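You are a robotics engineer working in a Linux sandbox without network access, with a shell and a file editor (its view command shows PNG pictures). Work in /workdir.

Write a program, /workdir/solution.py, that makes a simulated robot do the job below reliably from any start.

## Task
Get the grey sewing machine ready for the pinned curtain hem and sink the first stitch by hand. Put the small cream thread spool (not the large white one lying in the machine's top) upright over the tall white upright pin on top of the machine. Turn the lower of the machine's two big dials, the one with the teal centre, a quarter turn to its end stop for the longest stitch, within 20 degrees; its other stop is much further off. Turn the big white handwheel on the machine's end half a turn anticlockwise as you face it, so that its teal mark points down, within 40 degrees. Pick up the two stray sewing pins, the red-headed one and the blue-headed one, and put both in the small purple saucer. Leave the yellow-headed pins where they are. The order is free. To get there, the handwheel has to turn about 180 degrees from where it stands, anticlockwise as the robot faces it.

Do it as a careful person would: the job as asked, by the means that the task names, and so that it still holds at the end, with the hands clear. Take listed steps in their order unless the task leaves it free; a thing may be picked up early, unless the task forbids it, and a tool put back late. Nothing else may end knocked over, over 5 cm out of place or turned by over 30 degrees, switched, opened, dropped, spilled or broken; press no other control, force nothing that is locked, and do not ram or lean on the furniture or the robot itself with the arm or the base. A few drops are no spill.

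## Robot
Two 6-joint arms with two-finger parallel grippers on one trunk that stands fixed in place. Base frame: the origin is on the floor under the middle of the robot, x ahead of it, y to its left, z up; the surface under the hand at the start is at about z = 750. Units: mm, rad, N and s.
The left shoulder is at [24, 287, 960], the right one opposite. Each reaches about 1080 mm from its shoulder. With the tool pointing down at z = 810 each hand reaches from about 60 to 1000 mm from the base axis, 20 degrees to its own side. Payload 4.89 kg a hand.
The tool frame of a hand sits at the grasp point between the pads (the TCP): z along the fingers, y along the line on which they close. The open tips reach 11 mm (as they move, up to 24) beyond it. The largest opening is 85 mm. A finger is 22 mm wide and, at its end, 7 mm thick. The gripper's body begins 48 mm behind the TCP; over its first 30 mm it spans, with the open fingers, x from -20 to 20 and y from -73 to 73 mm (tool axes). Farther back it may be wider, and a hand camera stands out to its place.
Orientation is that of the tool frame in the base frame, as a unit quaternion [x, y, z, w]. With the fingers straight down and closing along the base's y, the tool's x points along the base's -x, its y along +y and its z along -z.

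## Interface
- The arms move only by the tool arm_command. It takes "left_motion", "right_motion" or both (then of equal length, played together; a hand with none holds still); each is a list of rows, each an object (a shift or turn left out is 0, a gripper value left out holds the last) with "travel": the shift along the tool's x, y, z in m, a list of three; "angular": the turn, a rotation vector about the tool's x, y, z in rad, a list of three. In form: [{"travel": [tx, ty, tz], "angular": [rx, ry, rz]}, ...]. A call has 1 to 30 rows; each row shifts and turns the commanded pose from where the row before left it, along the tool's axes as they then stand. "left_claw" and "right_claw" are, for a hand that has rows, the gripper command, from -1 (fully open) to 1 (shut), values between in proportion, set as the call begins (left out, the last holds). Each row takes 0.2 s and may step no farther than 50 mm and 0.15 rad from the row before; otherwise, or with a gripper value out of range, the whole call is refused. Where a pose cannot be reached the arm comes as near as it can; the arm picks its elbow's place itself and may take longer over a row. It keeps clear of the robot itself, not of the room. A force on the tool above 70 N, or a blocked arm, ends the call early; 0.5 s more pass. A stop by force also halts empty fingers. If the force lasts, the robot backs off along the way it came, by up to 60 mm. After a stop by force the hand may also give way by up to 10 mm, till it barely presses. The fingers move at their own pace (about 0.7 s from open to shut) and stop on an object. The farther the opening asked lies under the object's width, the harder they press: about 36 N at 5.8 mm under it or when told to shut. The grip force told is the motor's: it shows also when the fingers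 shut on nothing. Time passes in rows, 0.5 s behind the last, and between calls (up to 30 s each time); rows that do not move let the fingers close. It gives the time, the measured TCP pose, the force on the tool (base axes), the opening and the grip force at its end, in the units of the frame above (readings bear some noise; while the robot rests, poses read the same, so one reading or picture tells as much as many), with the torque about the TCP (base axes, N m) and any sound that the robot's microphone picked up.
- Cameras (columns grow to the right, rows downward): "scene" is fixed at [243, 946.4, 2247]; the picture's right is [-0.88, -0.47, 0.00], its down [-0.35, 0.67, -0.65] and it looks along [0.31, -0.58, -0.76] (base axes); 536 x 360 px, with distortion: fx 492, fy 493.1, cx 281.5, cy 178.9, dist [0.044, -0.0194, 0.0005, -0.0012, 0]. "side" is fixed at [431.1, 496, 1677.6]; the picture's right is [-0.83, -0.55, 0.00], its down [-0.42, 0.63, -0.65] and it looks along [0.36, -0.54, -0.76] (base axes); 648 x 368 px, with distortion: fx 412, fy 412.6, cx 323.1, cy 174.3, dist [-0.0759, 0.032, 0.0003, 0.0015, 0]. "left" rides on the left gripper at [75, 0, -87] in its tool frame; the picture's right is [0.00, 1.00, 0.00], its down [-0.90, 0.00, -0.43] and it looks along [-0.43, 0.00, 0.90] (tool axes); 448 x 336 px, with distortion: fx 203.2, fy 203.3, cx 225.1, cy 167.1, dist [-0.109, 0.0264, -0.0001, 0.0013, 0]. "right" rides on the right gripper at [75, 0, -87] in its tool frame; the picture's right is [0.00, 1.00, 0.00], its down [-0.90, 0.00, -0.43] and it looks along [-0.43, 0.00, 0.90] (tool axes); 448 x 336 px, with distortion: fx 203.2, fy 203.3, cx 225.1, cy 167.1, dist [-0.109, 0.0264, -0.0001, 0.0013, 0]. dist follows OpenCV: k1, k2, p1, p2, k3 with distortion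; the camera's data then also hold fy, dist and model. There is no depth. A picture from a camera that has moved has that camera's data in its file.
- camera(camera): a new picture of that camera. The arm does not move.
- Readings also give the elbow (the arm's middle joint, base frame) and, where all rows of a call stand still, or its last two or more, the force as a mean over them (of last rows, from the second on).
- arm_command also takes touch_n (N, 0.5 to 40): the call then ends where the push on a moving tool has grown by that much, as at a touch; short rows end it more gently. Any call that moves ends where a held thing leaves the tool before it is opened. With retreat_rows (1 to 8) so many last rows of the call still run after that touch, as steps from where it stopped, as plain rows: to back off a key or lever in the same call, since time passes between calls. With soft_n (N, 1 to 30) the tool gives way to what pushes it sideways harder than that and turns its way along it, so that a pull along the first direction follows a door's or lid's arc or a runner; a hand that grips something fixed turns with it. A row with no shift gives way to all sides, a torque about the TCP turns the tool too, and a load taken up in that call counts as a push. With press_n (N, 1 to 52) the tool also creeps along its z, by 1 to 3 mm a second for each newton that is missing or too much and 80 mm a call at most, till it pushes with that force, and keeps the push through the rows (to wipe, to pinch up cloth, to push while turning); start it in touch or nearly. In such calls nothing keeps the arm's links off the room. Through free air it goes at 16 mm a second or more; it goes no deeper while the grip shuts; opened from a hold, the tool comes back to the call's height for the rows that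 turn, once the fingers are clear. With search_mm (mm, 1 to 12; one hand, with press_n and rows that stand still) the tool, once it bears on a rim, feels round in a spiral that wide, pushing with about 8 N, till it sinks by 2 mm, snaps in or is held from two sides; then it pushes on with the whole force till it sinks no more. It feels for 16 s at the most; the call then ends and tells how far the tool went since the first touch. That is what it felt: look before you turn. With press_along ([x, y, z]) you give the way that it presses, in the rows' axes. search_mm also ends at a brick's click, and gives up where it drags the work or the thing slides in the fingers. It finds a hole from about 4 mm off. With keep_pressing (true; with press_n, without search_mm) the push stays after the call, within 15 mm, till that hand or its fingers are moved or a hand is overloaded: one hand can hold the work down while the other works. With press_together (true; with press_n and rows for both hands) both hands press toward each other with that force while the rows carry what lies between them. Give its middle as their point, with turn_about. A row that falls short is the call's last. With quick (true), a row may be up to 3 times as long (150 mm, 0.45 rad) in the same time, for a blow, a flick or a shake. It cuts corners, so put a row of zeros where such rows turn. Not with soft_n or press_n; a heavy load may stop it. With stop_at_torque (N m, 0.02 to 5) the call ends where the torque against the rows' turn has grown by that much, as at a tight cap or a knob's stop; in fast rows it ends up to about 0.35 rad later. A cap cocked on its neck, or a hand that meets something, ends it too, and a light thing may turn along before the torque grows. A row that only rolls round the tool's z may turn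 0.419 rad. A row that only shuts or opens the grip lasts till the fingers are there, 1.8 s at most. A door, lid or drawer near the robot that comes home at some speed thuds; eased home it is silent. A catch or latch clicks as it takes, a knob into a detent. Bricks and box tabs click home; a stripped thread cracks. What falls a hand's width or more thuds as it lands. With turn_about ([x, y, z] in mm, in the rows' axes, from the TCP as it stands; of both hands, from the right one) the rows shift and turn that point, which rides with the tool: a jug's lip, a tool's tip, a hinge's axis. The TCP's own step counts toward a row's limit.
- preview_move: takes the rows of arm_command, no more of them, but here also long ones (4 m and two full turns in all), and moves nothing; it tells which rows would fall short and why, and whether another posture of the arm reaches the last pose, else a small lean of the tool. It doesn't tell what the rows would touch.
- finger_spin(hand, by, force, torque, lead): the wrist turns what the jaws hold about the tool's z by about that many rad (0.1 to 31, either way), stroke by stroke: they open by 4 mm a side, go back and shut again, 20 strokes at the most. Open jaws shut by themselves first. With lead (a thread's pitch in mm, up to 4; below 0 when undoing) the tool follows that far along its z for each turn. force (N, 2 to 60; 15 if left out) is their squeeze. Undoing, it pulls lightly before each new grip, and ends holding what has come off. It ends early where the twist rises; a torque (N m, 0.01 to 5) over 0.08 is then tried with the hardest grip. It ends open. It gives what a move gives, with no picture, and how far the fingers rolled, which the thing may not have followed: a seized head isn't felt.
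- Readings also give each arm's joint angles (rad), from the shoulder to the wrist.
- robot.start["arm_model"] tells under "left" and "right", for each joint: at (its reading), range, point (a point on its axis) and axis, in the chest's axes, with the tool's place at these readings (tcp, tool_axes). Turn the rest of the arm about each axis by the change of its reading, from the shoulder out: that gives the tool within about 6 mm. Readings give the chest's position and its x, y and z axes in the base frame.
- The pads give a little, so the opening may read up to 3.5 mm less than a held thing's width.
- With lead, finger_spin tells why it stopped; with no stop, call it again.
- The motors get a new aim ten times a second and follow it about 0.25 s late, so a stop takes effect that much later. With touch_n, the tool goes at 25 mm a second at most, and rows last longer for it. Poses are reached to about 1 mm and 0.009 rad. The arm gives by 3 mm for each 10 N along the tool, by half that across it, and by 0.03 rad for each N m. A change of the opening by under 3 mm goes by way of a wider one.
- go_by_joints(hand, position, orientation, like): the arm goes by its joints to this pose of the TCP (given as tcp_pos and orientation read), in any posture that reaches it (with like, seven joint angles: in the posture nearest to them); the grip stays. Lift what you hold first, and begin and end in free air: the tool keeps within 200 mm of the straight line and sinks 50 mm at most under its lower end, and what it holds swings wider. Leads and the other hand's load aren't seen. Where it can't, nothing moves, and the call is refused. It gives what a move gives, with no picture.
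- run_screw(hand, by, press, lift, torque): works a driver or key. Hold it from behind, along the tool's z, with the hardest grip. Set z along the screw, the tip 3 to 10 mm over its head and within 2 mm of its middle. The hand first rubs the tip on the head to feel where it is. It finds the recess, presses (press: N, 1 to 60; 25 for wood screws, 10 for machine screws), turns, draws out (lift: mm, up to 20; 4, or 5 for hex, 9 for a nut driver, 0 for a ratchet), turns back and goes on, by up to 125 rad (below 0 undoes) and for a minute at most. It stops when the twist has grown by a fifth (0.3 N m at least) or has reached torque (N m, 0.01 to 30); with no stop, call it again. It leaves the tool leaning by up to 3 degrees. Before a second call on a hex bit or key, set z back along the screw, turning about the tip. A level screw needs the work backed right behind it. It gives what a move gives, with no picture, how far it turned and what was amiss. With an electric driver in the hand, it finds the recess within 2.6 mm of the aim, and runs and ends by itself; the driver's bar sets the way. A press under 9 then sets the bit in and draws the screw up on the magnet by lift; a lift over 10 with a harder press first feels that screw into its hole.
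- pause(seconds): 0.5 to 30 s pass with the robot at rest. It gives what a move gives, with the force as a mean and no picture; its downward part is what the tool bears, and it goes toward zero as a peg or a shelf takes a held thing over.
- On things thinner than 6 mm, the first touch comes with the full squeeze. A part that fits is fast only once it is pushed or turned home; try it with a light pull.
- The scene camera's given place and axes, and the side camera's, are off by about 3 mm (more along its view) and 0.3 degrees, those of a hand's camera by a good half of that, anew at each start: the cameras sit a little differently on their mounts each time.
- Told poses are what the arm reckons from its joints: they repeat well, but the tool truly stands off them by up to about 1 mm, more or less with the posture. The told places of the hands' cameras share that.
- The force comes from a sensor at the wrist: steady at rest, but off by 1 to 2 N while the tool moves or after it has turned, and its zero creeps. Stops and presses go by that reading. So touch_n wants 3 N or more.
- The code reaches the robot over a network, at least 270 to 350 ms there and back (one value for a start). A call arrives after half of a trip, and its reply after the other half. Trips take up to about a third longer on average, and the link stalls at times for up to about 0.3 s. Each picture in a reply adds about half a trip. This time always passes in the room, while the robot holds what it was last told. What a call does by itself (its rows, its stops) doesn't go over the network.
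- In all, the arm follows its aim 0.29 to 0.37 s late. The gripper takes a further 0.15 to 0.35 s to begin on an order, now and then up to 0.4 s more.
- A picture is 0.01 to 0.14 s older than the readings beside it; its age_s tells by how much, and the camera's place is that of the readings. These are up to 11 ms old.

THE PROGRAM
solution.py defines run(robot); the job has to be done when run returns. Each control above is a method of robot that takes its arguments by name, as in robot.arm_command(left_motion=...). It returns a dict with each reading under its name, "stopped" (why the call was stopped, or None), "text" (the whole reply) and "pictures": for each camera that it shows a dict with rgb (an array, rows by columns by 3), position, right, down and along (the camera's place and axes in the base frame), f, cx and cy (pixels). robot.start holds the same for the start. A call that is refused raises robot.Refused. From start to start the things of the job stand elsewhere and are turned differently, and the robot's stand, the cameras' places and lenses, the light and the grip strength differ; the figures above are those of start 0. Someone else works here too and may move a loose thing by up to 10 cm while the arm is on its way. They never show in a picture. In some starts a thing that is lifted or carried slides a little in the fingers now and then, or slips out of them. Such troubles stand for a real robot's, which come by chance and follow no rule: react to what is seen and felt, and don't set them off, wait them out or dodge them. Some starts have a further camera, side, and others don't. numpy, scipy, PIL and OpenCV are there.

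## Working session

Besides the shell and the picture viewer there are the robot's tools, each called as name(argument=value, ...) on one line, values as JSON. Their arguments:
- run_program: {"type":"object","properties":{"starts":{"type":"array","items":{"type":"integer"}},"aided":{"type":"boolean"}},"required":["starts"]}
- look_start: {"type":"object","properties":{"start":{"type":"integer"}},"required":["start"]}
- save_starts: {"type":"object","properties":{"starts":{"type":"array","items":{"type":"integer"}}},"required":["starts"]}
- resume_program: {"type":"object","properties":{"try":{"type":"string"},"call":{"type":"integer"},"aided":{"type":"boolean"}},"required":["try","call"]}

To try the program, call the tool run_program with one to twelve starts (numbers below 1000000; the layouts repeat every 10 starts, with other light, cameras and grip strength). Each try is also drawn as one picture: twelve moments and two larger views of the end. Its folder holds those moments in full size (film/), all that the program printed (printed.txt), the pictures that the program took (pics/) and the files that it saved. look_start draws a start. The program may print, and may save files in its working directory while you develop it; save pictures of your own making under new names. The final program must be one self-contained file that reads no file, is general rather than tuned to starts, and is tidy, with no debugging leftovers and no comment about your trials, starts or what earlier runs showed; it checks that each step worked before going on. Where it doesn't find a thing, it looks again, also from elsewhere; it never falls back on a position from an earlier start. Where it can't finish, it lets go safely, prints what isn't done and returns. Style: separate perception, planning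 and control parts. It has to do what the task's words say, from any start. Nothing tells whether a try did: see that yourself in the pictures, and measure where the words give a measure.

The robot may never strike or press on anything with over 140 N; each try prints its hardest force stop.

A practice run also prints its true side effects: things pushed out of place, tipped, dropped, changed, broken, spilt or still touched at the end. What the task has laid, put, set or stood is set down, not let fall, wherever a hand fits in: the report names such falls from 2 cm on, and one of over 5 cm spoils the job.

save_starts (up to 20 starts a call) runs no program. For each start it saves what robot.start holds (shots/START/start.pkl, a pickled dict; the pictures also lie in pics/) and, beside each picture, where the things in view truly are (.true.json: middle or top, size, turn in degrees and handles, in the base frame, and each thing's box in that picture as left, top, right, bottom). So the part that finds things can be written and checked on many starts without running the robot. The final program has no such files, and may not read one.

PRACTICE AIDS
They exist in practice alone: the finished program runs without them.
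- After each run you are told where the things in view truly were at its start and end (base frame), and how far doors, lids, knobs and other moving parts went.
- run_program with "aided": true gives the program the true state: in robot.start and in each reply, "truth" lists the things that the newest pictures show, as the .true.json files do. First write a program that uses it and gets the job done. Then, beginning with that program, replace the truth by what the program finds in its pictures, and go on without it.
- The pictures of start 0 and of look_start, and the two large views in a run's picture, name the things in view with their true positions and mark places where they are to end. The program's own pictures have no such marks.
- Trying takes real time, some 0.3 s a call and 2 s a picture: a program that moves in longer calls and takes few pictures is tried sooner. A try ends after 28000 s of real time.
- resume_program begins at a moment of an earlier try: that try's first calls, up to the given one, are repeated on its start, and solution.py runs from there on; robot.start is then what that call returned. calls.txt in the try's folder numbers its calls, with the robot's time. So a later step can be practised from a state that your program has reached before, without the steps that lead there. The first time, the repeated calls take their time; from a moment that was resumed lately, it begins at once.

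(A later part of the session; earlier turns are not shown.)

```bash
cd /workdir; cat src/00_head.py src/10_view.py src/12_find.py
```

```text
"""Gets the sewing machine ready: spool on its pin, stitch length dial to its stop,
handwheel half a turn, and the two stray pins into the saucer.

The file has three parts: perception (pictures to places), planning (places to
arm postures and paths) and control (paths to robot calls, and the job's steps).
Lengths are in mm, angles in rad, and places in the base frame unless said otherwise.
"""
import itertools
import math
from collections import namedtuple
from contextlib import suppress
from functools import partial

import cv2
import numpy as np
from scipy.ndimage import gaussian_filter1d
from scipy.spatial.distance import cdist
from scipy.spatial.transform import Rotation

X, Y, Z = np.eye(3)
DEG = math.pi / 180
HANDS = ("left", "right")
TABLE = 750.0
OPEN = 85.0
CAMERA_AT, CAMERA_PITCH = np.array([75.0, 0.0, -87.5]), 25.5 * DEG

# Sizes of the things. Places on the machine are (u, v, h): u runs from the handwheel's
# end toward the needle, v from the handwheel's axis toward the dials, h up from the table.
WHEEL_FACE, WHEEL_RADIUS = np.array([-27.0, 0.0, 226.0]), 34.0
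DIAL_FACE, DIAL_RADIUS, DIAL_HUB_RADIUS = np.array([70.6, 73.5, 133.0]), 34.5, 14.5
UPPER_DIAL_FACE, UPPER_DIAL_RADIUS = np.array([63.5, 74.5, 227.5]), 23.0
POST_SEAT, POST_TIP = np.array([36.9, -35.0, 288.0]), np.array([36.9, -35.0, 345.0])
POST_RADIUS, FELT_RADIUS = 3.0, 16.2
SPOOL_RADIUS, THREAD_RADIUS, SPOOL_HEIGHT = 14.5, 13.2, 56.0
SAUCER_RADIUS, SAUCER_HEIGHT = 37.5, 14.0
PIN_LENGTH, PIN_HEAD_RADIUS = 39.0, 2.0
PIN_COLOURS = ("red", "blue")

Pose = namedtuple("Pose", "p R")
Spool = namedtuple("Spool", "centre axis")  # the axis points from its foot to its top
Pin = namedtuple("Pin", "head shaft")  # the shaft points from its head to its point
Saucer = namedtuple("Saucer", "foot")


def unit(v):
    return v / np.linalg.norm(v, axis=-1, keepdims=True)


def turn(axis, angle):
    """Rotation matrix about a unit axis; an array of angles gives a stack of them."""
    return Rotation.from_rotvec(np.multiply.outer(angle, axis)).as_matrix()


def heading(azimuth, dip=0.0):
    """Unit vector toward an azimuth, dipping below the horizontal."""
    return np.array([math.cos(azimuth) * math.cos(dip), math.sin(azimuth) * math.cos(dip), -math.sin(dip)])


def wrap(angle):
    return (angle + math.pi) % (2 * math.pi) - math.pi


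def shifted(pose, by):
    return Pose(pose.p + by, pose.R)


def swung(pose, centre, axis, angle):
    """The pose after a turn about the axis through centre."""
    R = turn(axis, angle)
    return Pose(centre + R @ (pose.p - centre), R @ pose.R)


def in_hand(pose, thing):
    """A spool or pin, restated in the tool frame."""
    return type(thing)(pose.R.T @ (thing[0] - pose.p), pose.R.T @ thing[1])


def in_room(pose, thing):
    return type(thing)(pose.p + thing[0] @ pose.R.T, thing[1] @ pose.R.T)


class Machine:
    """Where the sewing machine stands."""

    def __init__(self, x, y, yaw, z=TABLE):
        self.origin, self.yaw = np.array([x, y, z]), yaw
        self.axes = turn(Z, yaw)
        self.u, self.v = self.axes[:, 0], self.axes[:, 1]

    def place(self, local):
        return self.origin + np.asarray(local, float) @ self.axes.T

    def local(self, points):
        return (points - self.origin) @ self.axes


# ======================================================================================
# Perception
# ======================================================================================

SHAFT_WAYS = np.array([heading(azimuth * DEG) for azimuth in range(360)])

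# Points on a thing's outline and, for each, the way out of the thing, square to the line of sight.
Outline = namedtuple("Outline", "points out")


class View:
    """A picture and the geometry of the camera that took it."""

    def __init__(self, picture, eye=None):
        self.rgb = cv2.GaussianBlur(np.asarray(picture["rgb"], np.float32), (0, 0), 0.6)
        self.eye = np.asarray(picture["position"] if eye is None else eye, float)
        self.axes = unit(np.array([picture["right"], picture["down"], picture["along"]], float))
        self.focal = float(picture["f"])
        self.lens = np.array([[self.focal, 0, picture["cx"]], [0, picture.get("fy", self.focal), picture["cy"]], [0, 0, 1]])
        self.bend = np.asarray(picture.get("dist", np.zeros(5)), float)

    def project(self, points):
        """Pixel places of points; those far outside the field of view go to -9."""
        local = (points - self.eye) @ self.axes.T
        x, y = np.moveaxis(local[..., :2] / np.maximum(local[..., 2:], 1e-3), -1, 0)
        k1, k2, p1, p2, k3 = self.bend
        r = x * x + y * y
        gain = 1 + r * (k1 + r * (k2 + r * k3))
        bent = np.stack([x * gain + 2 * p1 * x * y + p2 * (r + 2 * x * x), y * gain + 2 * p2 * x * y + p1 * (r + 2 * y * y)], -1)
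        return np.where(r[..., None] < 3, bent * np.diag(self.lens)[:2] + self.lens[:2, 2], -9)

    def colours(self, points):
        """Red, green and blue where the points show; NaN outside the picture."""
        pixels = self.project(points).astype(np.float32).reshape(-1, 2)
        sheet = np.resize(pixels, (len(pixels) // 512 + 1, 512, 2))
        found = cv2.remap(self.rgb, sheet, None, cv2.INTER_LINEAR, borderValue=(math.nan,) * 3)
        return found.reshape(-1, 3)[:len(pixels)].reshape(np.shape(points))

    def tones(self, points):
        """Colours as logarithms, so that their differences don't depend on the light."""
        return np.log(self.colours(points) + 10)

    def pixel_size(self, points):
        return np.linalg.norm(points - self.eye, axis=-1, keepdims=True) / self.focal

    def steps(self, outline, offsets, gap):
        """The relative fall in colour from inside to outside, over gap pixels, at pixel offsets across the outline."""
        across = (outline.out * self.pixel_size(outline.points))[..., None, :]
        inside, outside = (self.colours(outline.points[..., None, :] + across * (np.asarray(offsets) + side)[:, None])
                           for side in (-gap / 2, gap / 2))
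        return np.nan_to_num((inside - outside) / ((inside + outside).mean(axis=-2, keepdims=True) / 2 + 20))


def brighter(step):
    return np.maximum(step.mean(axis=-1), 0)


def darker(step):
    return brighter(-step)


def different(step):
    return np.sqrt(np.square(step).mean(axis=-1) + 3 * step.var(axis=-1))


def joined(*outlines):
    return Outline(*(np.concatenate(part, axis=-2) for part in zip(*outlines)))


def outline_along(eye, points, tangents, outward):
    out = unit(np.cross(tangents, points - eye))
    return Outline(points, out * np.sign(np.sum(out * outward, axis=-1, keepdims=True)))


def segment(eye, a, b, outward, count):
    a, b, outward = (np.asarray(v, float)[..., None, :] for v in (a, b, outward))
    return outline_along(eye, a + (b - a) * np.linspace(0.1, 0.9, count)[:, None], b - a, outward)


def toward_eye(eye, centre, axis):
    """The way from an axis to the eye, square to that axis, and the way square to both."""
    side = unit(np.cross(axis, eye - centre) + 1e-9)
    return np.cross(side, axis), side


def arc(eye, centre, axis, radius, count, first=-180, last=180):
    """Part of a circle; its angles (degrees) count from the side that is nearest to the eye."""
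    near, side = (v[..., None, :] for v in toward_eye(eye, centre, axis))
    angles = (first + (last - first) * (np.arange(count)[:, None] + 0.5) / count) * DEG
    radial = np.cos(angles) * near + np.sin(angles) * side
    return outline_along(eye, centre[..., None, :] + radius * radial, np.cos(angles) * side - np.sin(angles) * near, radial)


def flanks(eye, a, b, radius, count):
    """The two straight sides of a cylinder from a to b."""
    near, side = toward_eye(eye, a, unit(b - a))
    lean = radius / np.maximum(np.sum((eye - a) * near, axis=-1, keepdims=True), 2 * radius)
    ways = [lean * near + sign * np.sqrt(1 - lean ** 2) * side for sign in (1, -1)]
    return joined(*(segment(eye, a + radius * way, b + radius * way, way, count) for way in ways))


def edge_score(view, outline, kind, gap):
    """From 0 to 1: how well the picture bears out each of a stack of outlines."""
    return np.tanh(kind(view.steps(outline, [0], gap))[..., 0] / 0.25).mean(axis=-1)


def grid(*ranges):
    return np.stack(np.meshgrid(*ranges, indexing="ij"), axis=-1).reshape(-1, len(ranges))


def fit(model, guess, spread, reaches=(5, 3, 2, 2)):
    """Adjusts parameters until the model's outlines lie on edges of the pictures.

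    model(parameters) lists (view, outline, kind of edge); spread is how well guess is known.
    Returns the parameters and the share of the outline that ends on an edge.
    """
    guess = best = np.asarray(guess, float)
    for reach in reaches:
        offsets, found = np.arange(-reach, reach + 0.01, 0.25), []
        for view, outline, kind in model(best):
            strength = kind(view.steps(outline, offsets, 2))
            peak = (strength * np.exp(-0.5 * (offsets / reach) ** 2)).argmax(axis=1)
            height = strength[np.arange(len(peak)), peak]
            crest = np.maximum(strength - 0.75 * height[:, None], 0) * (np.abs(offsets - offsets[peak, None]) <= 1.5) + 1e-9
            edge = outline.points + outline.out * view.pixel_size(outline.points) * (crest @ offsets / crest.sum(axis=1))[:, None]
            found.append((unit(edge - view.eye), np.tanh((height / 0.1) ** 2)))
        trust = np.concatenate([weight for _, weight in found])

        def misses(parameters):
            return np.concatenate([view.focal * np.sum(outline.out * (rays - unit(outline.points - view.eye)), axis=1)
                                   for (view, outline, _), (rays, _) in zip(model(parameters), found)])

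        for _ in range(4):
            miss = misses(best)
            slopes = np.column_stack([(misses(best + nudge) - miss) * 100 for nudge in np.diag(spread) / 100])
            weighted = slopes.T * trust / (1 + (miss / (0.3 * reach)) ** 2)
            best = best - spread * np.linalg.solve(weighted @ slopes + np.eye(len(best)), weighted @ miss + (best - guess) / spread)
    return best, float(np.mean(trust * (np.abs(misses(best)) < 1.0)))


def find_mount(picture, pose):
    """The true place of a hand's camera in the tool frame, from how the open gripper shows in its picture."""
    edges = [((8.9, 0, -50.3), (8.9, 8, -48.1), Z, 6), ((8.9, 8, -48.1), (8.9, 15.6, -48.1), Z, 6),
             ((8.9, 15.6, -48.1), (8.9, 15.6, -50.7), Y, 4), ((19.8, 17.7, -63.4), (19.8, 31.2, -47.8), -Y, 12),
             ((-10.5, 42.5, -24.4), (-10.5, 42.5, 10.2), -X, 8), ((-10.5, 42.5, 10.2), (11.3, 42.6, 10.1), Z, 6)]
    view = View(picture, pose.p + pose.R @ CAMERA_AT)
    points, out = joined(*(segment(CAMERA_AT, side * a, side * b, side * outward, count)
                           for side in (X + Y + Z, X - Y + Z) for a, b, outward, count in edges))

    def gripper(mount):
        return Outline(view.eye + (points - mount[..., None, :]) @ pose.R.T, out @ pose.R.T)

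    mounts = CAMERA_AT + grid(*[np.arange(-5, 5.1)] * 3)
    guess = mounts[edge_score(view, gripper(mounts), darker, 5).argmax()]
    mount, support = fit(lambda mount: [(view, gripper(mount), darker)], guess, np.full(3, 3.0), (4, 2, 2))
    return mount if support > 0.7 else None


def tealer(step):
    return np.maximum(-step[..., 0], 0)


def level_sheet(centre, half, step, height):
    """A square of points on a level plane: looked up in a picture, they give a view from straight above."""
    x, y = np.meshgrid(*[np.arange(-half, half + step / 2, step)] * 2)
    return np.stack([centre[0] + x, centre[1] + y, np.full(x.shape, float(height))], axis=-1)


def smooth(image, sigma):
    known = np.isfinite(image)
    total, weight = (cv2.GaussianBlur(part.astype(np.float32), (0, 0), sigma) for part in (np.where(known, image, 0), known))
    return np.where(known, total / np.maximum(weight, 1e-6), np.nan)


def around(image, radius, count=12):
    """For each pixel, the values on a ring about it, stacked along a new first axis."""
    height, width = image.shape
    edge = math.ceil(radius)
    padded = np.pad(image, edge, constant_values=np.nan)
    shifts = [np.round(edge + radius * heading(2 * math.pi * k / count)[:2]).astype(int) for k in range(count)]
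    return np.array([padded[row:row + height, column:column + width] for row, column in shifts])


def peaks(sheet, response, least, count):
    """The highest local maxima of response, as (place on the sheet, value)."""
    response = np.nan_to_num(response, nan=-9).astype(np.float32)
    top = (response > least) & (response == cv2.dilate(response, np.ones((9, 9))))
    return sorted(zip(sheet[top], response[top]), key=lambda peak: -peak[1])[:count]


def knob_edges(view, face, outward, radius, depth, collar):
    """The far rim of a knob's white face, and the near rim of its teal collar or, without one, of its own back."""
    return [(view, arc(view.eye, face, outward, radius, 14, 95, 265), brighter),
            (view, arc(view.eye, face - depth * outward, outward, collar or radius, 10, -60, 60), tealer if collar else brighter)]


def wheel_edges(view, machine):
    return knob_edges(view, machine.place(WHEEL_FACE + 1.4 * X), -machine.u, WHEEL_RADIUS, 23.5, None)


def dial_edges(view, machine):
    hub = arc(view.eye, machine.place(DIAL_FACE + 1.2 * Y), machine.v, DIAL_HUB_RADIUS, 14)
    return knob_edges(view, machine.place(DIAL_FACE), machine.v, DIAL_RADIUS - 0.9, 23.4, 36.8) + [(view, hub, tealer)]


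def post_edges(view, machine):
    return [(view, flanks(view.eye, machine.place(POST_SEAT + 12 * Z), machine.place(POST_TIP), POST_RADIUS, 7), brighter)]


def seat_edges(view, machine):
    """The spool's post with the felt disc at its foot, as they show from close above."""
    felt = arc(view.eye, machine.place(POST_SEAT - 0.7 * Z), Z, FELT_RADIUS, 16, -150, 150)
    return post_edges(view, machine) + [(view, felt, brighter)]


def machine_edges(view, machine):
    upper_dial = knob_edges(view, machine.place(UPPER_DIAL_FACE), machine.v, UPPER_DIAL_RADIUS, 24.0, 28.4)
    return wheel_edges(view, machine) + dial_edges(view, machine) + upper_dial + post_edges(view, machine)


def fit_machine(sights, guess, reaches=(3, 2, 2)):
    """Refines the machine's place from (view, edge model) pairs. Returns it with the fit's support."""
    def model(place):
        return [part for view, edges in sights for part in edges(view, Machine(*place))]

    place, support = fit(model, [*guess.origin[:2], guess.yaw, TABLE], np.array([15, 15, 0.15, 0.5]), reaches)
    return Machine(*place), support


def refit_machine(view, edges, guess):
    """The machine's place as a close look at one part gives it; the guess where that part isn't clear."""
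    machine, support = fit_machine([(view, edges)], guess, (5, 3, 2))
    return machine if support > 0.7 else guess


def find_machine(view, centre, half):
    """Looks for the dial's teal hub with the other knobs around it, anywhere in a square of the table."""
    sheet = level_sheet(centre, half, 2.5, TABLE + DIAL_FACE[2])
    teal = view.tones(sheet) @ [-1, 0.5, 0.5]
    trials = []
    for hub, _ in peaks(sheet, smooth(teal, 2) - smooth(teal, 7), 0.05, 12):
        toward = math.atan2(*(view.eye - hub)[1::-1])
        for yaw in toward - np.arange(10, 171, 5) * DEG:
            machine = Machine(*(hub - turn(Z, yaw) @ (DIAL_FACE + 3 * Y))[:2], wrap(yaw))
            score = sum(edge_score(view, outline, kind, 4) * len(outline.points) for _, outline, kind in machine_edges(view, machine))
            trials.append((score, machine))
    trials.sort(key=lambda trial: -trial[0])
    fits = [fit_machine([(view, machine_edges)], machine, (4, 2, 2)) for _, machine in trials[:2]]
    machine, support = max(fits, key=lambda result: result[1], default=(None, 0))
    return machine if support > 0.72 else None
```

```bash
cd /workdir; cat src/13_read.py src/14_things.py
```

```text
def clock_face(face, outward, radii):
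    """Points on a knob's face by clock angle (whole degrees, clockwise from the top) and radius."""
    return face + (turn(-outward, np.arange(360) * DEG) @ Z)[:, None] * np.asarray(radii)[:, None]


def read_dial(view, machine):
    """Clock angle of the dial's last numeral, or None. Five numerals stand 60 degrees apart; the sixth place is blank."""
    light = view.tones(clock_face(machine.place(DIAL_FACE), machine.v, np.arange(20, 26.1))).mean(axis=(1, 2))
    ink = gaussian_filter1d(light, 16, mode="wrap") - gaussian_filter1d(light, 5, mode="wrap")
    places = np.array([np.roll(ink, -60 * k) for k in range(6)])
    match = np.nan_to_num(places[:5].min(axis=0) + places[:5].mean(axis=0) - np.maximum(places[5], 0))
    return wrap(match.argmax() * DEG) if match.max() > 0.06 else None


def read_wheel(view, machine):
    """Clock angle of the teal mark in the handwheel's hollow face, or None."""
    teal = view.tones(clock_face(machine.place(WHEEL_FACE), -machine.u, np.arange(14, 22.1))).mean(axis=1) @ [-1, 0.3, 0.3]
    match = np.nan_to_num(gaussian_filter1d(teal, 3, mode="wrap") - gaussian_filter1d(teal, 15, mode="wrap"))
    return wrap(match.argmax() * DEG) if match.max() > 0.06 else None


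def bluer(step):
    return np.maximum(step[..., 2], 0)


def rim_contrast(image, inner, outer, enough):
    """For each pixel, from 0 to 1: how far all round the image is higher at radius inner than at radius outer."""
    return np.clip(np.nan_to_num(around(image, inner, 16) - around(image, outer, 16)) / enough, 0, 1).mean(axis=0)


def table_tone(view):
    """The table's colour in this picture: the middle one of its warm, fairly bright pixels."""
    tones = np.log(view.rgb[::4, ::4].reshape(-1, 3) + 10)
    warmth = np.minimum(tones[:, 0] - tones[:, 2], 0.3) + 0.2 * (tones[:, 0] > 4.3)
    return np.median(tones[warmth >= np.quantile(warmth, 0.9)], axis=0)


def strictness(half):
    """A small window holds few chances of a false match, so less evidence will do there."""
    return np.interp(half, (30, 140), (0.78, 1.0))


def find_saucer(view, centre, half):
    """The purple saucer, if it shows within half of centre."""
    def rim(place):
        return [(view, arc(view.eye, np.append(place, TABLE + SAUCER_HEIGHT - 1), Z, SAUCER_RADIUS, 48), bluer)]

    sheet = level_sheet(centre, half + 46, 2.0, TABLE + SAUCER_HEIGHT)
    blue = smooth(view.tones(sheet) @ [0, -0.75, 1], 0.8)
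    for middle, _ in peaks(sheet, smooth(rim_contrast(blue, SAUCER_RADIUS / 2 - 2.5, SAUCER_RADIUS / 2 + 2.5, 0.2), 1), 0.4, 5):
        place, support = fit(rim, middle[:2], np.full(2, 10.0))
        inside = arc(view.eye, np.append(place, middle[2]), Z, 0.85 * SAUCER_RADIUS, 24).points
        tones = np.nan_to_num(view.tones(inside) - table_tone(view))
        if support > 0.57 * strictness(half) and np.median(tones @ [0.5, -1, 0.5]) > 0.06 and np.median(tones @ [0, -1, 1]) > 0.2:
            return Saucer(np.append(place, TABLE))
    return None


def spool_ends(spool):
    return spool.centre - SPOOL_HEIGHT / 2 * spool.axis, spool.centre + SPOOL_HEIGHT / 2 * spool.axis


def silhouette_edges(view, spool):
    """The spool's two sides and, of each end's rim, the half that bounds it in the picture."""
    parts = [flanks(view.eye, *spool_ends(spool), THREAD_RADIUS, 8)]
    for end, outward in zip(spool_ends(spool), (-spool.axis, spool.axis)):
        facing = np.sum((view.eye - end) * outward, axis=-1)[..., None, None] > 0
        parts.append(arc(view.eye, end, outward, SPOOL_RADIUS, 10, 180 * facing - 75, 180 * facing + 75))
    return [(view, joined(*parts), different)]


def standing_edges(view, place):
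    top = np.append(place, TABLE + SPOOL_HEIGHT)
    return [(view, arc(view.eye, top, Z, SPOOL_RADIUS, 24, 70, 290), different), (view, arc(view.eye, top, Z, 3.4, 10), darker),
            (view, arc(view.eye, top - 2 * Z, Z, SPOOL_RADIUS, 8, -60, 60), brighter),
            (view, flanks(view.eye, top - 20 * Z, top - (SPOOL_HEIGHT - 4) * Z, THREAD_RADIUS, 6), different),
            (view, arc(view.eye, top - (SPOOL_HEIGHT - 1.5) * Z, Z, SPOOL_RADIUS, 12, -80, 80), brighter)]


def held_edges(view, spool):
    """What shows of the spool between the fingers: its foot beyond them, and its top rim."""
    foot, top = spool_ends(spool)
    beyond = joined(arc(view.eye, foot, spool.axis, SPOOL_RADIUS, 16, -90, 90),
                    arc(view.eye, foot + 3 * spool.axis, spool.axis, SPOOL_RADIUS, 2, -170, 170),
                    flanks(view.eye, foot + 7 * spool.axis, foot + 16 * spool.axis, THREAD_RADIUS, 3))
    return [(view, beyond, different), (view, arc(view.eye, top, spool.axis, SPOOL_RADIUS, 24), different)]


def fit_best(model, guesses, spread, count):
    """Fits the model from the best-looking guess of each of the count best-looking rows of guesses."""
    scores = sum(edge_score(view, outline, kind, 2.5) for view, outline, kind in model(np.concatenate(guesses)))
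    scores = scores.reshape(len(guesses), -1)
    fits = [fit(model, guesses[row][scores[row].argmax()], spread, (2, 2)) for row in np.argsort(-scores.max(axis=1))[:count]]
    return max(fits, key=lambda result: result[1])


def find_standing_spool(view, centre, half):
    """Looks for the spool's bright top with the dark bore in it."""
    sheet = level_sheet(centre, half + 20, 1.5, TABLE + SPOOL_HEIGHT)
    light = smooth((view.tones(sheet) - table_tone(view)).mean(axis=-1), 0.8)
    face = np.sort(around(light, 6), axis=0)[1]
    for top, _ in peaks(sheet, np.minimum(face, 0.5) * np.maximum(face - light, 0), 0.03, 8):
        place, support = fit(lambda place: standing_edges(view, place), top[:2], np.full(2, 3.0), (3, 2))
        if support > 0.6 * strictness(half):
            return Spool(np.append(place, TABLE + SPOOL_HEIGHT / 2), Z)
    return None


def find_lying_spool(view, centre, half):
    """Looks for a pale patch amid bare table, with the silhouette of a spool on its side."""
    def lying(place):
        return Spool(place * (X + Y) + (TABLE + SPOOL_RADIUS) * Z, turn(Z, place[..., 2]) @ X)

    sheet = level_sheet(centre, half + 44, 2.0, TABLE + SPOOL_RADIUS)
    tones = view.tones(sheet) - table_tone(view)
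    light = smooth(tones.mean(axis=-1), 3)
    wood = (np.ptp(tones, axis=-1) < 0.2) & (np.abs(light + 0.15) < 0.45)
    ringed = np.nan_to_num(around(wood.astype(float), 20, 16)).mean(axis=0)
    shifts = np.arange(-14, 15, 2.0)
    for middle, _ in peaks(sheet, smooth(np.minimum(light, 0.5), 4) * smooth(np.maximum(ringed - 0.4, 0), 2), 0.14 * strictness(half) ** 3, 3):
        guesses = [grid(middle[0] + shifts, middle[1] + shifts, [azimuth * DEG]) for azimuth in range(0, 180, 10)]
        place, support = fit_best(lambda place: silhouette_edges(view, lying(place)), guesses, np.array([3, 3, 0.15]), 2)
        if support > 0.63 * strictness(half):
            return lying(place)
    return None


def find_spool(view, centre, half):
    return find_standing_spool(view, centre, half) or find_lying_spool(view, centre, half)


def find_held_spool(view, pose, held):
    """How the spool sits in the hand now, having perhaps slid or swung between the pads; None if it isn't clear."""
    def slid(by):
        return Spool(held.centre + by * (X + Z), turn(Y, by[..., 1]) @ held.axis)

    shifts = np.arange(-12, 12.1)
    guesses = [grid(shifts, [swing * DEG], shifts) for swing in range(-24, 25, 4)]
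    by, support = fit_best(lambda by: held_edges(view, in_room(pose, slid(by))), guesses, np.array([3, 0.1, 3]), 5)
    return slid(by) if support > 0.78 else None


def seated_spool(machine):
    return Spool(machine.place(POST_SEAT + SPOOL_HEIGHT / 2 * Z), Z)


def spool_on_post(view, machine):
    """Whether the spool stands over its post, all the way down."""
    seated = seated_spool(machine).centre
    off, support = fit(lambda off: silhouette_edges(view, Spool(seated + off, Z)), np.zeros(3), np.array([1.5, 1.5, 5]), (4, 2, 2))
    bare = edge_score(*post_edges(view, machine)[0], gap=4) > 0.5
    return support > 0.55 and abs(off[2]) < 5 and not bare


def tint(colours, colour):
    """How red, or how blue, colours are; yellow, white and grey count as neither."""
    return colours @ {"red": [1, -1.6, 0.6], "blue": [-0.4, -0.6, 1]}[colour] / (colours.mean(axis=-1) + 30)


def find_head(view, colour, centre, half, least):
    """The clearest small lone dot of a colour, level with centre, that stands out by least or more."""
    sheet = level_sheet(centre, half + 8, 1.0, centre[2])
    dots, table = smooth(tint(view.colours(sheet), colour), 0.8), table_tone(view)
    ground = np.maximum(around(dots, 5).max(axis=0), around(dots, 7.5, 16).max(axis=0))
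    for head, _ in peaks(sheet, dots - np.maximum(ground, tint(np.exp(table), colour)), least, 4):
        beside_finger = (view.tones(arc(view.eye, head, Z, 7, 16).points) - table).mean(axis=-1).min() < -0.9
        if not beside_finger:
            patch = level_sheet(head, 4, 0.25, centre[2]).reshape(-1, 3)
            weight = np.nan_to_num(tint(view.colours(patch), colour))
            weight = np.maximum(weight - (weight.max() + np.median(weight)) / 2, 0) + 1e-9
            return weight @ patch / weight.sum()
    return None


def shaft_scores(view, head):
    """For each of SHAFT_WAYS: how clearly a thin line runs that way from a pin's head."""
    along, beside = np.arange(5, PIN_LENGTH - 2, 1.0), np.cross(Z, SHAFT_WAYS)[:, None]
    line = head - 1.2 * Z + SHAFT_WAYS[:, None] * along[:, None]
    gap = max(1.8, 2.2 * view.pixel_size(head)[0])
    middle, left, right = (view.tones(line + aside * beside) for aside in (0, gap, -gap))
    to_left, to_right = (cv2.blur(np.nan_to_num(middle - side), (5, 1)) for side in (left, right))
    ridge = np.where(to_left * to_right > 0, np.sign(to_left) * np.minimum(np.abs(to_left), np.abs(to_right)), 0)
    return np.tanh(different(ridge) / 0.08).mean(axis=1)


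def find_pin(colour, view, centre, half):
    """The pin with a head of that colour, lying on the table."""
    head = find_head(view, colour, np.append(centre[:2], TABLE + PIN_HEAD_RADIUS), half, 0.18 * strictness(half))
    return None if head is None else Pin(head, SHAFT_WAYS[shaft_scores(view, head).argmax()])


def find_pin_in_saucer(colour, view, saucer):
    head = find_head(view, colour, saucer.foot + 6 * Z, 32, 0.08)
    if head is None or np.linalg.norm(head - saucer.foot) > 35:
        return None
    return Pin(head, SHAFT_WAYS[shaft_scores(view, head).argmax()])


FINDERS = {"spool": find_spool, "saucer": find_saucer, **{colour + " pin": partial(find_pin, colour) for colour in PIN_COLOURS}}
```

```bash
cd /workdir; cat src/20_kin.py src/25_plan.py
```

```text
# ======================================================================================
# Planning
# ======================================================================================

DOWN = np.diag([-1.0, 1.0, -1.0])
PARKED = np.array([-0.05, -0.45, 1.45, 1.0, 1.57, 0.0])

Option = namedtuple("Option", "cost poses")


def tip_reach(width):
    """How far the fingertips stand beyond the TCP; they swing on 57.5 mm links."""
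    return math.sqrt(57.5 ** 2 - (width / 2 - 5.5) ** 2) - 33.0


def leaning(azimuth, tilt, roll=0.0):
    """Tool axes, tilted from straight down toward an azimuth; at roll 0 the camera is behind."""
    return turn(Z, azimuth) @ turn(Y, -tilt) @ DOWN @ turn(Z, roll)


def viewing(target, azimuth, dip, distance, roll=0.0):
    """The pose from which the hand's camera looks at target."""
    R = turn(heading(azimuth, dip), roll) @ leaning(azimuth, math.pi / 2 - dip - CAMERA_PITCH)
    return Pose(target - distance * heading(azimuth, dip) - R @ CAMERA_AT, R)


def between(a, b, step=15.0, twist=0.06):
    """Poses along the straight way from a to b, without a."""
    spin = Rotation.from_matrix(a.R.T @ b.R).as_rotvec()
    n = max(1, math.ceil(np.linalg.norm(b.p - a.p) / step), math.ceil(np.linalg.norm(spin) / twist))
    parts = np.arange(1, n + 1) / n
    turns = Rotation.from_rotvec(np.outer(parts, spin)).as_matrix()
    return [Pose(a.p + t * (b.p - a.p), a.R @ R) for t, R in zip(parts, turns)]


def hand_balls(width):
    """Balls (x, y, z, radius in the tool frame) that cover the hand; the fingers' come first."""
    tip, half = tip_reach(width), width / 2
    finger = [(6.5, half + 3.5, tip - 4.5, 4.5), (-6.5, half + 3.5, tip - 4.5, 4.5), (0, half + 5, tip - 16, 10),
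              (0, half + 7, tip - 31, 12), (0, half + 14, tip - 50, 19), (0, 0.4 * half + 38, -58, 21), (0, 40, -80, 21)]
    body = [(0, 0, -85, 36), (0, 0, -112, 43), (0, 0, -145, 44), (0, 0, -180, 44), (0, 0, -215, 44), (0, 0, -255, 44),
            (-42, 0, -102, 28), (55, 0, -113, 20), (81, 10, -100, 23), (81, -10, -100, 23)]
    return np.array([(x, side * y, z, r) for x, y, z, r in finger for side in (1, -1)] + body, float)


class Arm:
    """Kinematics of one arm, elbow up. The left arm is reckoned as the mirror image of the right."""
    UPPER, FORE, SIDE, WRIST, HAND = 425.0, 392.0, 134.0, 100.0, 242.0

    def __init__(self, hand, start):
        model = start["arm_model"][hand]
        self.mirror = np.array([1.0, -1.0 if hand == "left" else 1.0, 1.0])
        self.base = np.add(start["chest position"], model["point"][0])
        self.low, self.high = (np.delete(model["range"], 2, axis=0) + [0.12, -0.12]).T
        self.low[2], self.high[2] = 0.25, 2.6
        self.low[4], self.high[4] = 0.35, 2.65

    def joints(self, poses):
        """Joint angles for each pose; NaN where it is out of reach."""
        p = (np.array([pose.p for pose in poses]) - self.base) * self.mirror
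        R = np.array([pose.R for pose in poses]) * np.outer(self.mirror, self.mirror)
        wrist = p - self.HAND * R[:, :, 2]
        radius = np.hypot(wrist[:, 0], wrist[:, 1])
        with np.errstate(invalid="ignore"):
            pan = np.arctan2(wrist[:, 1], wrist[:, 0]) - np.arcsin(np.minimum(self.SIDE / radius, 1))
            R = turn(Z, -pan) @ R
            swing = np.arccos(np.clip(R[:, 1, 2], -1, 1))
            pitch = np.arctan2(-R[:, 0, 2], -R[:, 2, 2])
            out = np.sqrt(radius ** 2 - self.SIDE ** 2) - self.WRIST * np.cos(pitch)
            up = wrist[:, 2] + self.WRIST * np.sin(pitch)
            elbow = np.arccos((out ** 2 + up ** 2 - self.UPPER ** 2 - self.FORE ** 2) / (2 * self.UPPER * self.FORE))
        lift = np.arctan2(out, up) - np.arctan2(self.FORE * np.sin(elbow), self.UPPER + self.FORE * np.cos(elbow))
        rest = (turn(Y, pitch) @ turn(X, math.pi / 2 - swing) @ DOWN).transpose(0, 2, 1) @ R
        q = np.column_stack([pan, lift, elbow, lift + elbow - pitch, swing, np.arctan2(rest[:, 1, 0], rest[:, 0, 0])])
        q[~np.all((q >= self.low) & (q <= self.high), axis=1)] = np.nan
        return q

    def _chain(self, q):
        """Elbow, wrist joint, wrist centre and the arm plane's normal (mirrored, from the base), and the tool axes."""
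        pan = turn(Z, q[:, 0])
        pitch = pan @ turn(Y, q[:, 1] + q[:, 2] - q[:, 3])
        elbow = self.UPPER * (pan @ turn(Y, q[:, 1]))[:, :, 2]
        knuckle = elbow + self.FORE * (pan @ turn(Y, q[:, 1] + q[:, 2]))[:, :, 2]
        wrist = knuckle + self.SIDE * pan[:, :, 1] + self.WRIST * pitch[:, :, 0]
        return elbow, knuckle, wrist, pan[:, :, 1], pitch @ turn(X, math.pi / 2 - q[:, 4]) @ DOWN @ turn(Z, q[:, 5])

    def poses(self, q):
        _, _, wrist, _, R = self._chain(np.atleast_2d(q))
        p = self.base + (wrist + self.HAND * R[:, :, 2]) * self.mirror
        return [Pose(*pose) for pose in zip(p, R * np.outer(self.mirror, self.mirror))]

    def balls(self, q, width):
        """Centres (posture by ball by 3) and radii of balls that cover the hand, then the arm's links."""
        elbow, knuckle, wrist, side, R = self._chain(np.atleast_2d(q))
        hand = hand_balls(width)
        centres = [(wrist + self.HAND * R[:, :, 2])[:, None] + np.einsum("nij,kj->nki", R, hand[:, :3])]
        radii = [hand[:, 3]]
        for a, b, radius, count in ((knuckle + 134 * side, wrist, 46, 4), (knuckle - 28 * side, knuckle + 95 * side, 50, 4),
                                    (elbow + 7 * side, knuckle + 7 * side, 42, 14), (elbow + 20 * side, elbow + 150 * side, 62, 4),
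                                    (138 * side, elbow + 138 * side, 55, 9)):
            centres.append(a[:, None] + np.linspace(0, 1, count)[:, None] * (b - a)[:, None])
            radii.append(np.full(count, radius))
        return self.base + np.concatenate(centres, axis=1) * self.mirror, np.concatenate(radii)

    def strain(self, q):
        """A cost for postures with a joint near its limit or a far-turned wrist."""
        to_limit = np.minimum(q - self.low, self.high - q).min(axis=-1)
        return 50 * np.maximum(0, 0.15 - to_limit) + np.abs(q[..., 5]) + np.abs(q[..., 4] - math.pi / 2)


def box_distance(points, low, high):
    outside = np.maximum(np.asarray(low) - points, points - np.asarray(high))
    return np.linalg.norm(np.maximum(outside, 0), axis=-1) + np.minimum(outside.max(axis=-1), 0)


class Room:
    """What one arm has to keep clear of: table, machine, the things behind it, loose things and the other arm."""
    MACHINE = {"bed": ((0, -62, 0), (328, 93, 85)), "body": ((0, -62, 0), (332, 54, 286)),
               "wheel": ((-28, -34, 192), (0, 34, 260)), "dial": ((36, 54, 98), (105, 81, 168)),
               "upper dial": ((36, 54, 202), (89, 74, 254)), "winder": ((5, -5, 286), (95, 28, 307)),
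               "large spool": ((75, -58, 286), (285, 28, 307)), "post": ((33, -39, 286), (41, -31, 346)),
               "plug": ((-110, -60, 0), (0, -10, 50)), "hem": ((185, 54, 0), (380, 170, 85)),
               "levers": ((180, 54, 200), (330, 72, 270))}
    SPOOL_ON_POST = {"post": ((22, -50, 286), (52, -20, 346))}
    # The monitor and the dress forms stand in a row behind the machine, square to the table.
    BACKDROP_TURN = 10.3 * DEG
    BACKDROP = (((-432, -290, 0), (20, -150, 427)), ((-325, -290, 0), (-90, -95, 25)), ((20, -600, 0), (400, -190, 480)))
    FINGERS, HAND = 14, 24

    def __init__(self, arm, machine, other_balls, loose=(), spool_placed=False, touching=None):
        self.arm, self.machine, self.other = arm, machine, other_balls
        self.loose = list(loose)
        self.boxes = {**self.MACHINE, **(self.SPOOL_ON_POST if spool_placed else {})}
        self.boxes.pop(touching, None)

    def gaps(self, q, width):
        """Free space around each ball of the arm, posture by ball."""
        centres, radii = self.arm.balls(q, width)
        gap = centres[..., 2] - TABLE
        gap[:, self.FINGERS:] -= 20
        if self.machine is not None:
            local = self.machine.local(centres)
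            square = local @ turn(Z, self.BACKDROP_TURN)
            for points, boxes in ((local, self.boxes.values()), (square, self.BACKDROP)):
                for low, high in boxes:
                    gap = np.minimum(gap, box_distance(points, low, high))
        for centre, radius in self.loose:
            gap = np.minimum(gap, np.linalg.norm(centres - centre, axis=-1) - radius)
        others, other_radii = self.other
        apart = cdist(centres.reshape(-1, 3), others[0]) - other_radii - 25
        gap = np.minimum(gap, apart.min(axis=1).reshape(gap.shape))
        camera, forearm = slice(self.HAND - 2, self.HAND), slice(self.HAND + 4, self.HAND + 22)
        own = np.linalg.norm(centres[:, camera, None] - centres[:, None, forearm], axis=-1) - radii[forearm]
        gap[:, camera] = np.minimum(gap[:, camera], own.min(axis=2))
        return gap - radii

    def slack(self, poses, width, finger_gap=2.0):
        """By how much a run of poses keeps more than the needed distance; -inf if the arm can't follow it."""
        q = self.arm.joints(poses)
        if np.isnan(q).any() or np.abs(np.diff(q, axis=0)).max(initial=0) > 1.2:
            return -math.inf
        gap = self.gaps(q, width).min(axis=0)
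        return min(gap[:self.FINGERS].min() - finger_gap, gap[self.FINGERS:self.HAND].min() - 8, gap[self.HAND:].min() - 20)

    def choose(self, options, width, finger_gap=2.0):
        """The cheapest Option that the arm can follow, or None; tight spots and strained postures cost extra."""
        if not options:
            return None
        q = self.arm.joints([pose for option in options for pose in option.poses]).reshape(len(options), -1, 6)
        costs = np.array([option.cost for option in options]) + self.arm.strain(q).max(axis=1)
        best = None
        for index in np.argsort(costs):
            if np.isnan(costs[index]) or (best is not None and costs[index] >= best.cost):
                break
            slack = self.slack(options[index].poses, width, finger_gap)
            cost = costs[index] + 0.5 * max(0.0, 12 - slack)
            if slack >= 0 and (best is None or cost < best.cost):
                best = Option(cost, options[index].poses)
        return best

    def route(self, start, goal, width, margin):
        """A list of postures whose straight joins keep clear of the room, or None."""
        ends = self.gaps(np.array([start, goal]), width)

        def free(a, b):
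            q = np.linspace(a, b, 2 + int(np.abs(b - a).max() / 0.03))
            need = np.full((len(q), ends.shape[1]), margin)
            for end, gap in zip((start, goal), ends):
                need = np.minimum(need, gap - 3 + 40 * np.abs(q - end)[:, :3].max(axis=1, keepdims=True))
            return bool(np.all(self.gaps(q, width) >= need))

        if free(start, goal):
            return [start, goal]
        random = np.random.default_rng(0)

        def near(centre, spread):
            q = centre + spread * (random.normal(size=6) * [0.6, 0.6, 0.8, 0.8, 0.6, 0] - [0, 0.8, 0, 0, 0, 0])
            return np.clip(q, self.arm.low, self.arm.high)

        exits, entries = [start], [goal]
        for spread in np.linspace(0.1, 0.7, 150):
            part = random.uniform(0, 0.5)
            a, b = near(start + part * (goal - start), spread), near(goal + part * (start - goal), spread)
            if free(start, a):
                exits.append(a)
                for entry in [goal] + entries[:0:-1][:4]:
                    if free(a, entry):
                        return [start, a, entry, goal]
            if free(b, goal):
                entries.append(b)
                for way_out in [start] + exits[:0:-1][:4]:
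                    if free(way_out, b):
                        return [start, way_out, b, goal]
        return None


def view_options(target, azimuth, dip, distance, leeway=45):
    """Camera poses on target, the cheaper the nearer to the wished one (angles in degrees)."""
    steps = [step for step in (0, -10, 10, -20, 20, -32, 32, -45, 45) if abs(step) <= leeway]
    return [Option(0.5 * abs(aside) + abs(lower) + 0.2 * back,
                   [viewing(target, (azimuth + aside) * DEG, (dip + lower) * DEG, distance + back)])
            for aside, lower, back in itertools.product(steps, steps, (0, 40, 90)) if 0 <= dip + lower <= 90]


def knob_grip(face, outward, tilt, clock, depth):
    """Grip across a knob's rim that reaches depth behind its face.

    The hand leans off the knob's axis by tilt, toward the clock angle (clockwise from the top).
    """
    z, y = -math.cos(tilt) * outward - math.sin(tilt) * Z, np.cross(outward, Z)
    tip = tip_reach(2 * DIAL_RADIUS)
    out = (tip - 4.5) * math.cos(tilt) + 6.5 * math.sin(tilt) + 4.5 - depth
    pose = Pose(face + out * outward + (tip - 9) * math.sin(tilt) * Z, np.column_stack([np.cross(y, z), y, z]))
    return swung(pose, face, -outward, clock)


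def plan_strokes(room, face, outward, depth, angle):
    """How to turn a knob clockwise by angle in the fewest strokes: (tilt, first clock angle, stroke), or None."""
    clocks, plans = np.arange(-180, 181, 3) * DEG, []
    for tilt in np.array([0, 8, 15, 22, 30, 35, 40, 45, 52, 60]) * DEG:
        grips = [knob_grip(face, outward, tilt, clock, depth) for clock in clocks]
        usable = [room.slack([grip, shifted(grip, 30 * outward)], 80.0) >= 0 for grip in grips]
        for good, run in itertools.groupby(zip(usable, clocks), key=lambda pair: pair[0]):
            run = [clock for _, clock in run]
            span = run[-1] - run[0]
            if good and span > 4 * DEG:
                strokes = math.ceil(abs(angle) / span)
                stroke, spare = angle / strokes, span - abs(angle) / strokes
                reserve = min(spare / 2, 15 * DEG)
                middle = np.clip(-stroke / 2, run[0] + abs(stroke) / 2 + reserve, run[-1] - abs(stroke) / 2 - reserve)
                plans.append((strokes + 0.5 * tilt - 15 * min(reserve, 5 * DEG), tilt, middle - stroke / 2, stroke))
    return min(plans)[1:] if plans else None


def search_spots(machine, near=None):
    """Places from which to look the table over: the likeliest first, or the nearest to where a thing went missing."""
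    spots = [machine.place([u, v, 0]) for u, v in ((0, 260), (-30, 460), (-130, 340), (80, 390), (100, 220),
                                                   (-160, 160), (90, 560), (-170, 0), (-280, 300))]
    if near is None:
        return spots
    return [np.append(near[:2], TABLE)] + sorted(spots, key=lambda spot: np.linalg.norm(spot - near))


def cover(thing):
    """Balls (centre, radius) that cover a loose thing."""
    if isinstance(thing, Spool):
        return [(thing.centre + along * thing.axis, SPOOL_RADIUS + 4) for along in (-17, 0, 17)]
    if isinstance(thing, Saucer):
        return [(thing.foot + (SAUCER_RADIUS - 7) * heading(azimuth * DEG) + 8 * Z, 8) for azimuth in range(0, 360, 20)]
    return [(thing.head + along * thing.shaft, 5) for along in np.linspace(0, PIN_LENGTH, 6)]


def free_spots(machine, balls):
    """Places on the open table before the machine that are clear of loose things, the roomiest first."""
    def space(spot):
        return min([np.linalg.norm(spot - centre) - radius for centre, radius in balls] + [90])

    spots = [machine.place([u, v, 0]) for u, v in grid([-130, -90, -170, -50], [270, 230, 310, 350, 390])]
    return sorted((spot for spot in spots if space(spot) > 40), key=space, reverse=True)


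def end_views(spool):
    """Camera poses that look slantwise at either end of a lying spool."""
    along = math.atan2(spool.axis[1], spool.axis[0]) / DEG
    foot, top = spool_ends(spool)
    return view_options(foot, along, 40, 150) + view_options(top, along + 180, 40, 150)


def girth(held):
    """How wide a held spool is between the pads."""
    return SPOOL_HEIGHT if abs(held.axis[1]) > 0.7 else 2 * SPOOL_RADIUS


def spool_grip(spool, azimuth, tilt, short=0):
    """The way (above, on it, lifted) to take the spool with a leaning hand that may stop short of its full depth."""
    R = leaning(azimuth * DEG, tilt * DEG)
    p = spool.centre - 5 * (spool.axis @ R[:, 2]) * spool.axis - (9 + short) * R[:, 2]
    p[2] = max(p[2], TABLE + 4 - tip_reach(2 * SPOOL_RADIUS) * R[2, 2] + 11 * abs(R[2, 0]))
    return [Pose(p - 70 * R[:, 2], R), Pose(p, R), Pose(p + 25 * Z - 25 * R[:, 2], R)]


def spool_holds(spool):
    """The holds that the spool offers, the best first: each as the spool in the tool frame and the ways to it.

    A standing spool is taken from any side. A lying one is taken across its thread or else
    by its two ends; where the hand has to come askew, the closing pads turn it straight.
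    """
    if abs(spool.axis[2]) > 0.7:
        groups = [[Option(0.0, spool_grip(spool, azimuth, tilt)) for azimuth in range(-180, 180, 5)]
                  for tilt in (30, 35, 38, 25, 20, 10, 45, 52, -45, -52)]
    else:
        along = math.atan2(spool.axis[1], spool.axis[0]) / DEG
        groups = [[Option(0.3 * abs(skew) + short, spool_grip(spool, along + quarter + flip + skew, side * tilt, short))
                   for skew, short in itertools.product(skews, (0, 8))]
                  for quarter, skews in ((0, (0, -10, 10, -20, 20, -30, 30)), (90, (0, -8, 8, -16, 16)))
                  for tilt, side, flip in itertools.product((5, 20, 35, 52, 45, 60), (1, -1), (0, 180))]
    return [(in_hand(options[0].poses[1], spool), options) for options in groups]


def suits_post(held):
    """Whether a hold leaves the spool's foot free and in the camera's sight."""
    return held.axis @ heading(math.pi, 55 * DEG) > math.cos(12 * DEG)


def spool_settings(held, goal, rise):
    """Ways (near, above, down, withdrawn) to set the held spool down as goal, coming from rise above it."""
    aligned = Rotation.align_vectors([goal.axis], [held.axis])[0].as_matrix()
    options = []
    for R in turn(goal.axis, np.arange(0, 360, 5) * DEG) @ aligned:
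        if R[2, 2] < -0.45:
            down = Pose(goal.centre - R @ held.centre, R)
            above = shifted(down, rise * Z)
            options.append(Option(30 * abs(R[2, 1]), [shifted(above, -25 * R[:, 2]), above, down, shifted(down, -65 * R[:, 2])]))
    return options


def resting_places(machine, balls):
    """Where the spool can wait for a better hold: upright on the free table, or lying there with its top toward the arms."""
    spots = free_spots(machine, balls)[:3]
    return ([Spool(spot + SPOOL_HEIGHT / 2 * Z, Z) for spot in spots]
            + [Spool(spot + SPOOL_RADIUS * Z, heading(azimuth * DEG)) for azimuth in (150, 110, 250) for spot in spots])


def pin_grips(pin):
    """Ways (above, on the table) to pinch a pin's head between the very fingertips."""
    options, along = [], math.atan2(pin.shaft[1], pin.shaft[0])
    for flip, skew, tilt in itertools.product((0, 180), (0, -15, 15, -30, 30, -45, 45), range(-40, 41, 5)):
        R = leaning(along + (flip + skew) * DEG, tilt * DEG)
        # The head goes to the pad's low corner, or, with a level pad, to the side where the shaft leaves it.
        inset = min(7.0, 0.75 / math.tan(abs(tilt) * DEG) - 0.75 * math.tan(abs(tilt) * DEG)) if tilt else 7.0
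        side = np.sign(tilt) if tilt else np.sign(pin.shaft @ R[:, 0])
        corner = pin.head - PIN_HEAD_RADIUS * Z + side * inset * unit(R[:, 0] * [1, 1, 0])
        grip = Pose(corner - R @ [11 * side, 0, tip_reach(10.0)], R)
        options.append(Option(abs(tilt) + 0.25 * abs(skew) + flip / 60, [shifted(grip, -36 * R[:, 2]), grip]))
    return options


def pin_releases(held, saucer, others):
    """Ways (above, low in the saucer) to let a held pin go on the saucer's floor, beside the pins that lie there."""
    options, along = [], np.linspace(0, PIN_LENGTH, 14)[:, None]
    lowest = np.array([[11, 0, tip_reach(10.0)], [-11, 0, tip_reach(10.0)], held.head + PIN_LENGTH * held.shaft])
    for azimuth, tilt in itertools.product(range(-180, 180, 15), range(-50, 51, 5)):
        R = leaning(azimuth * DEG, tilt * DEG)
        for aside in (-4.5, 4.5):
            p = saucer.foot + R @ (aside * Y - held.head - 13 * held.shaft)
            p[2] = TABLE + 11.5 - (lowest @ R.T)[:, 2].min()
            line = p + (held.head + along * held.shaft) @ R.T
            apart = min([cdist(line[:, :2], (other.head + along * other.shaft)[:, :2]).min() for other in others] + [7])
            cost = line[:, 2].mean() - TABLE + 0.1 * abs(tilt) - 0.5 * apart
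            options.append(Option(cost, [Pose(p - 26 * R[:, 2], R), Pose(p, R)]))
    return options
```

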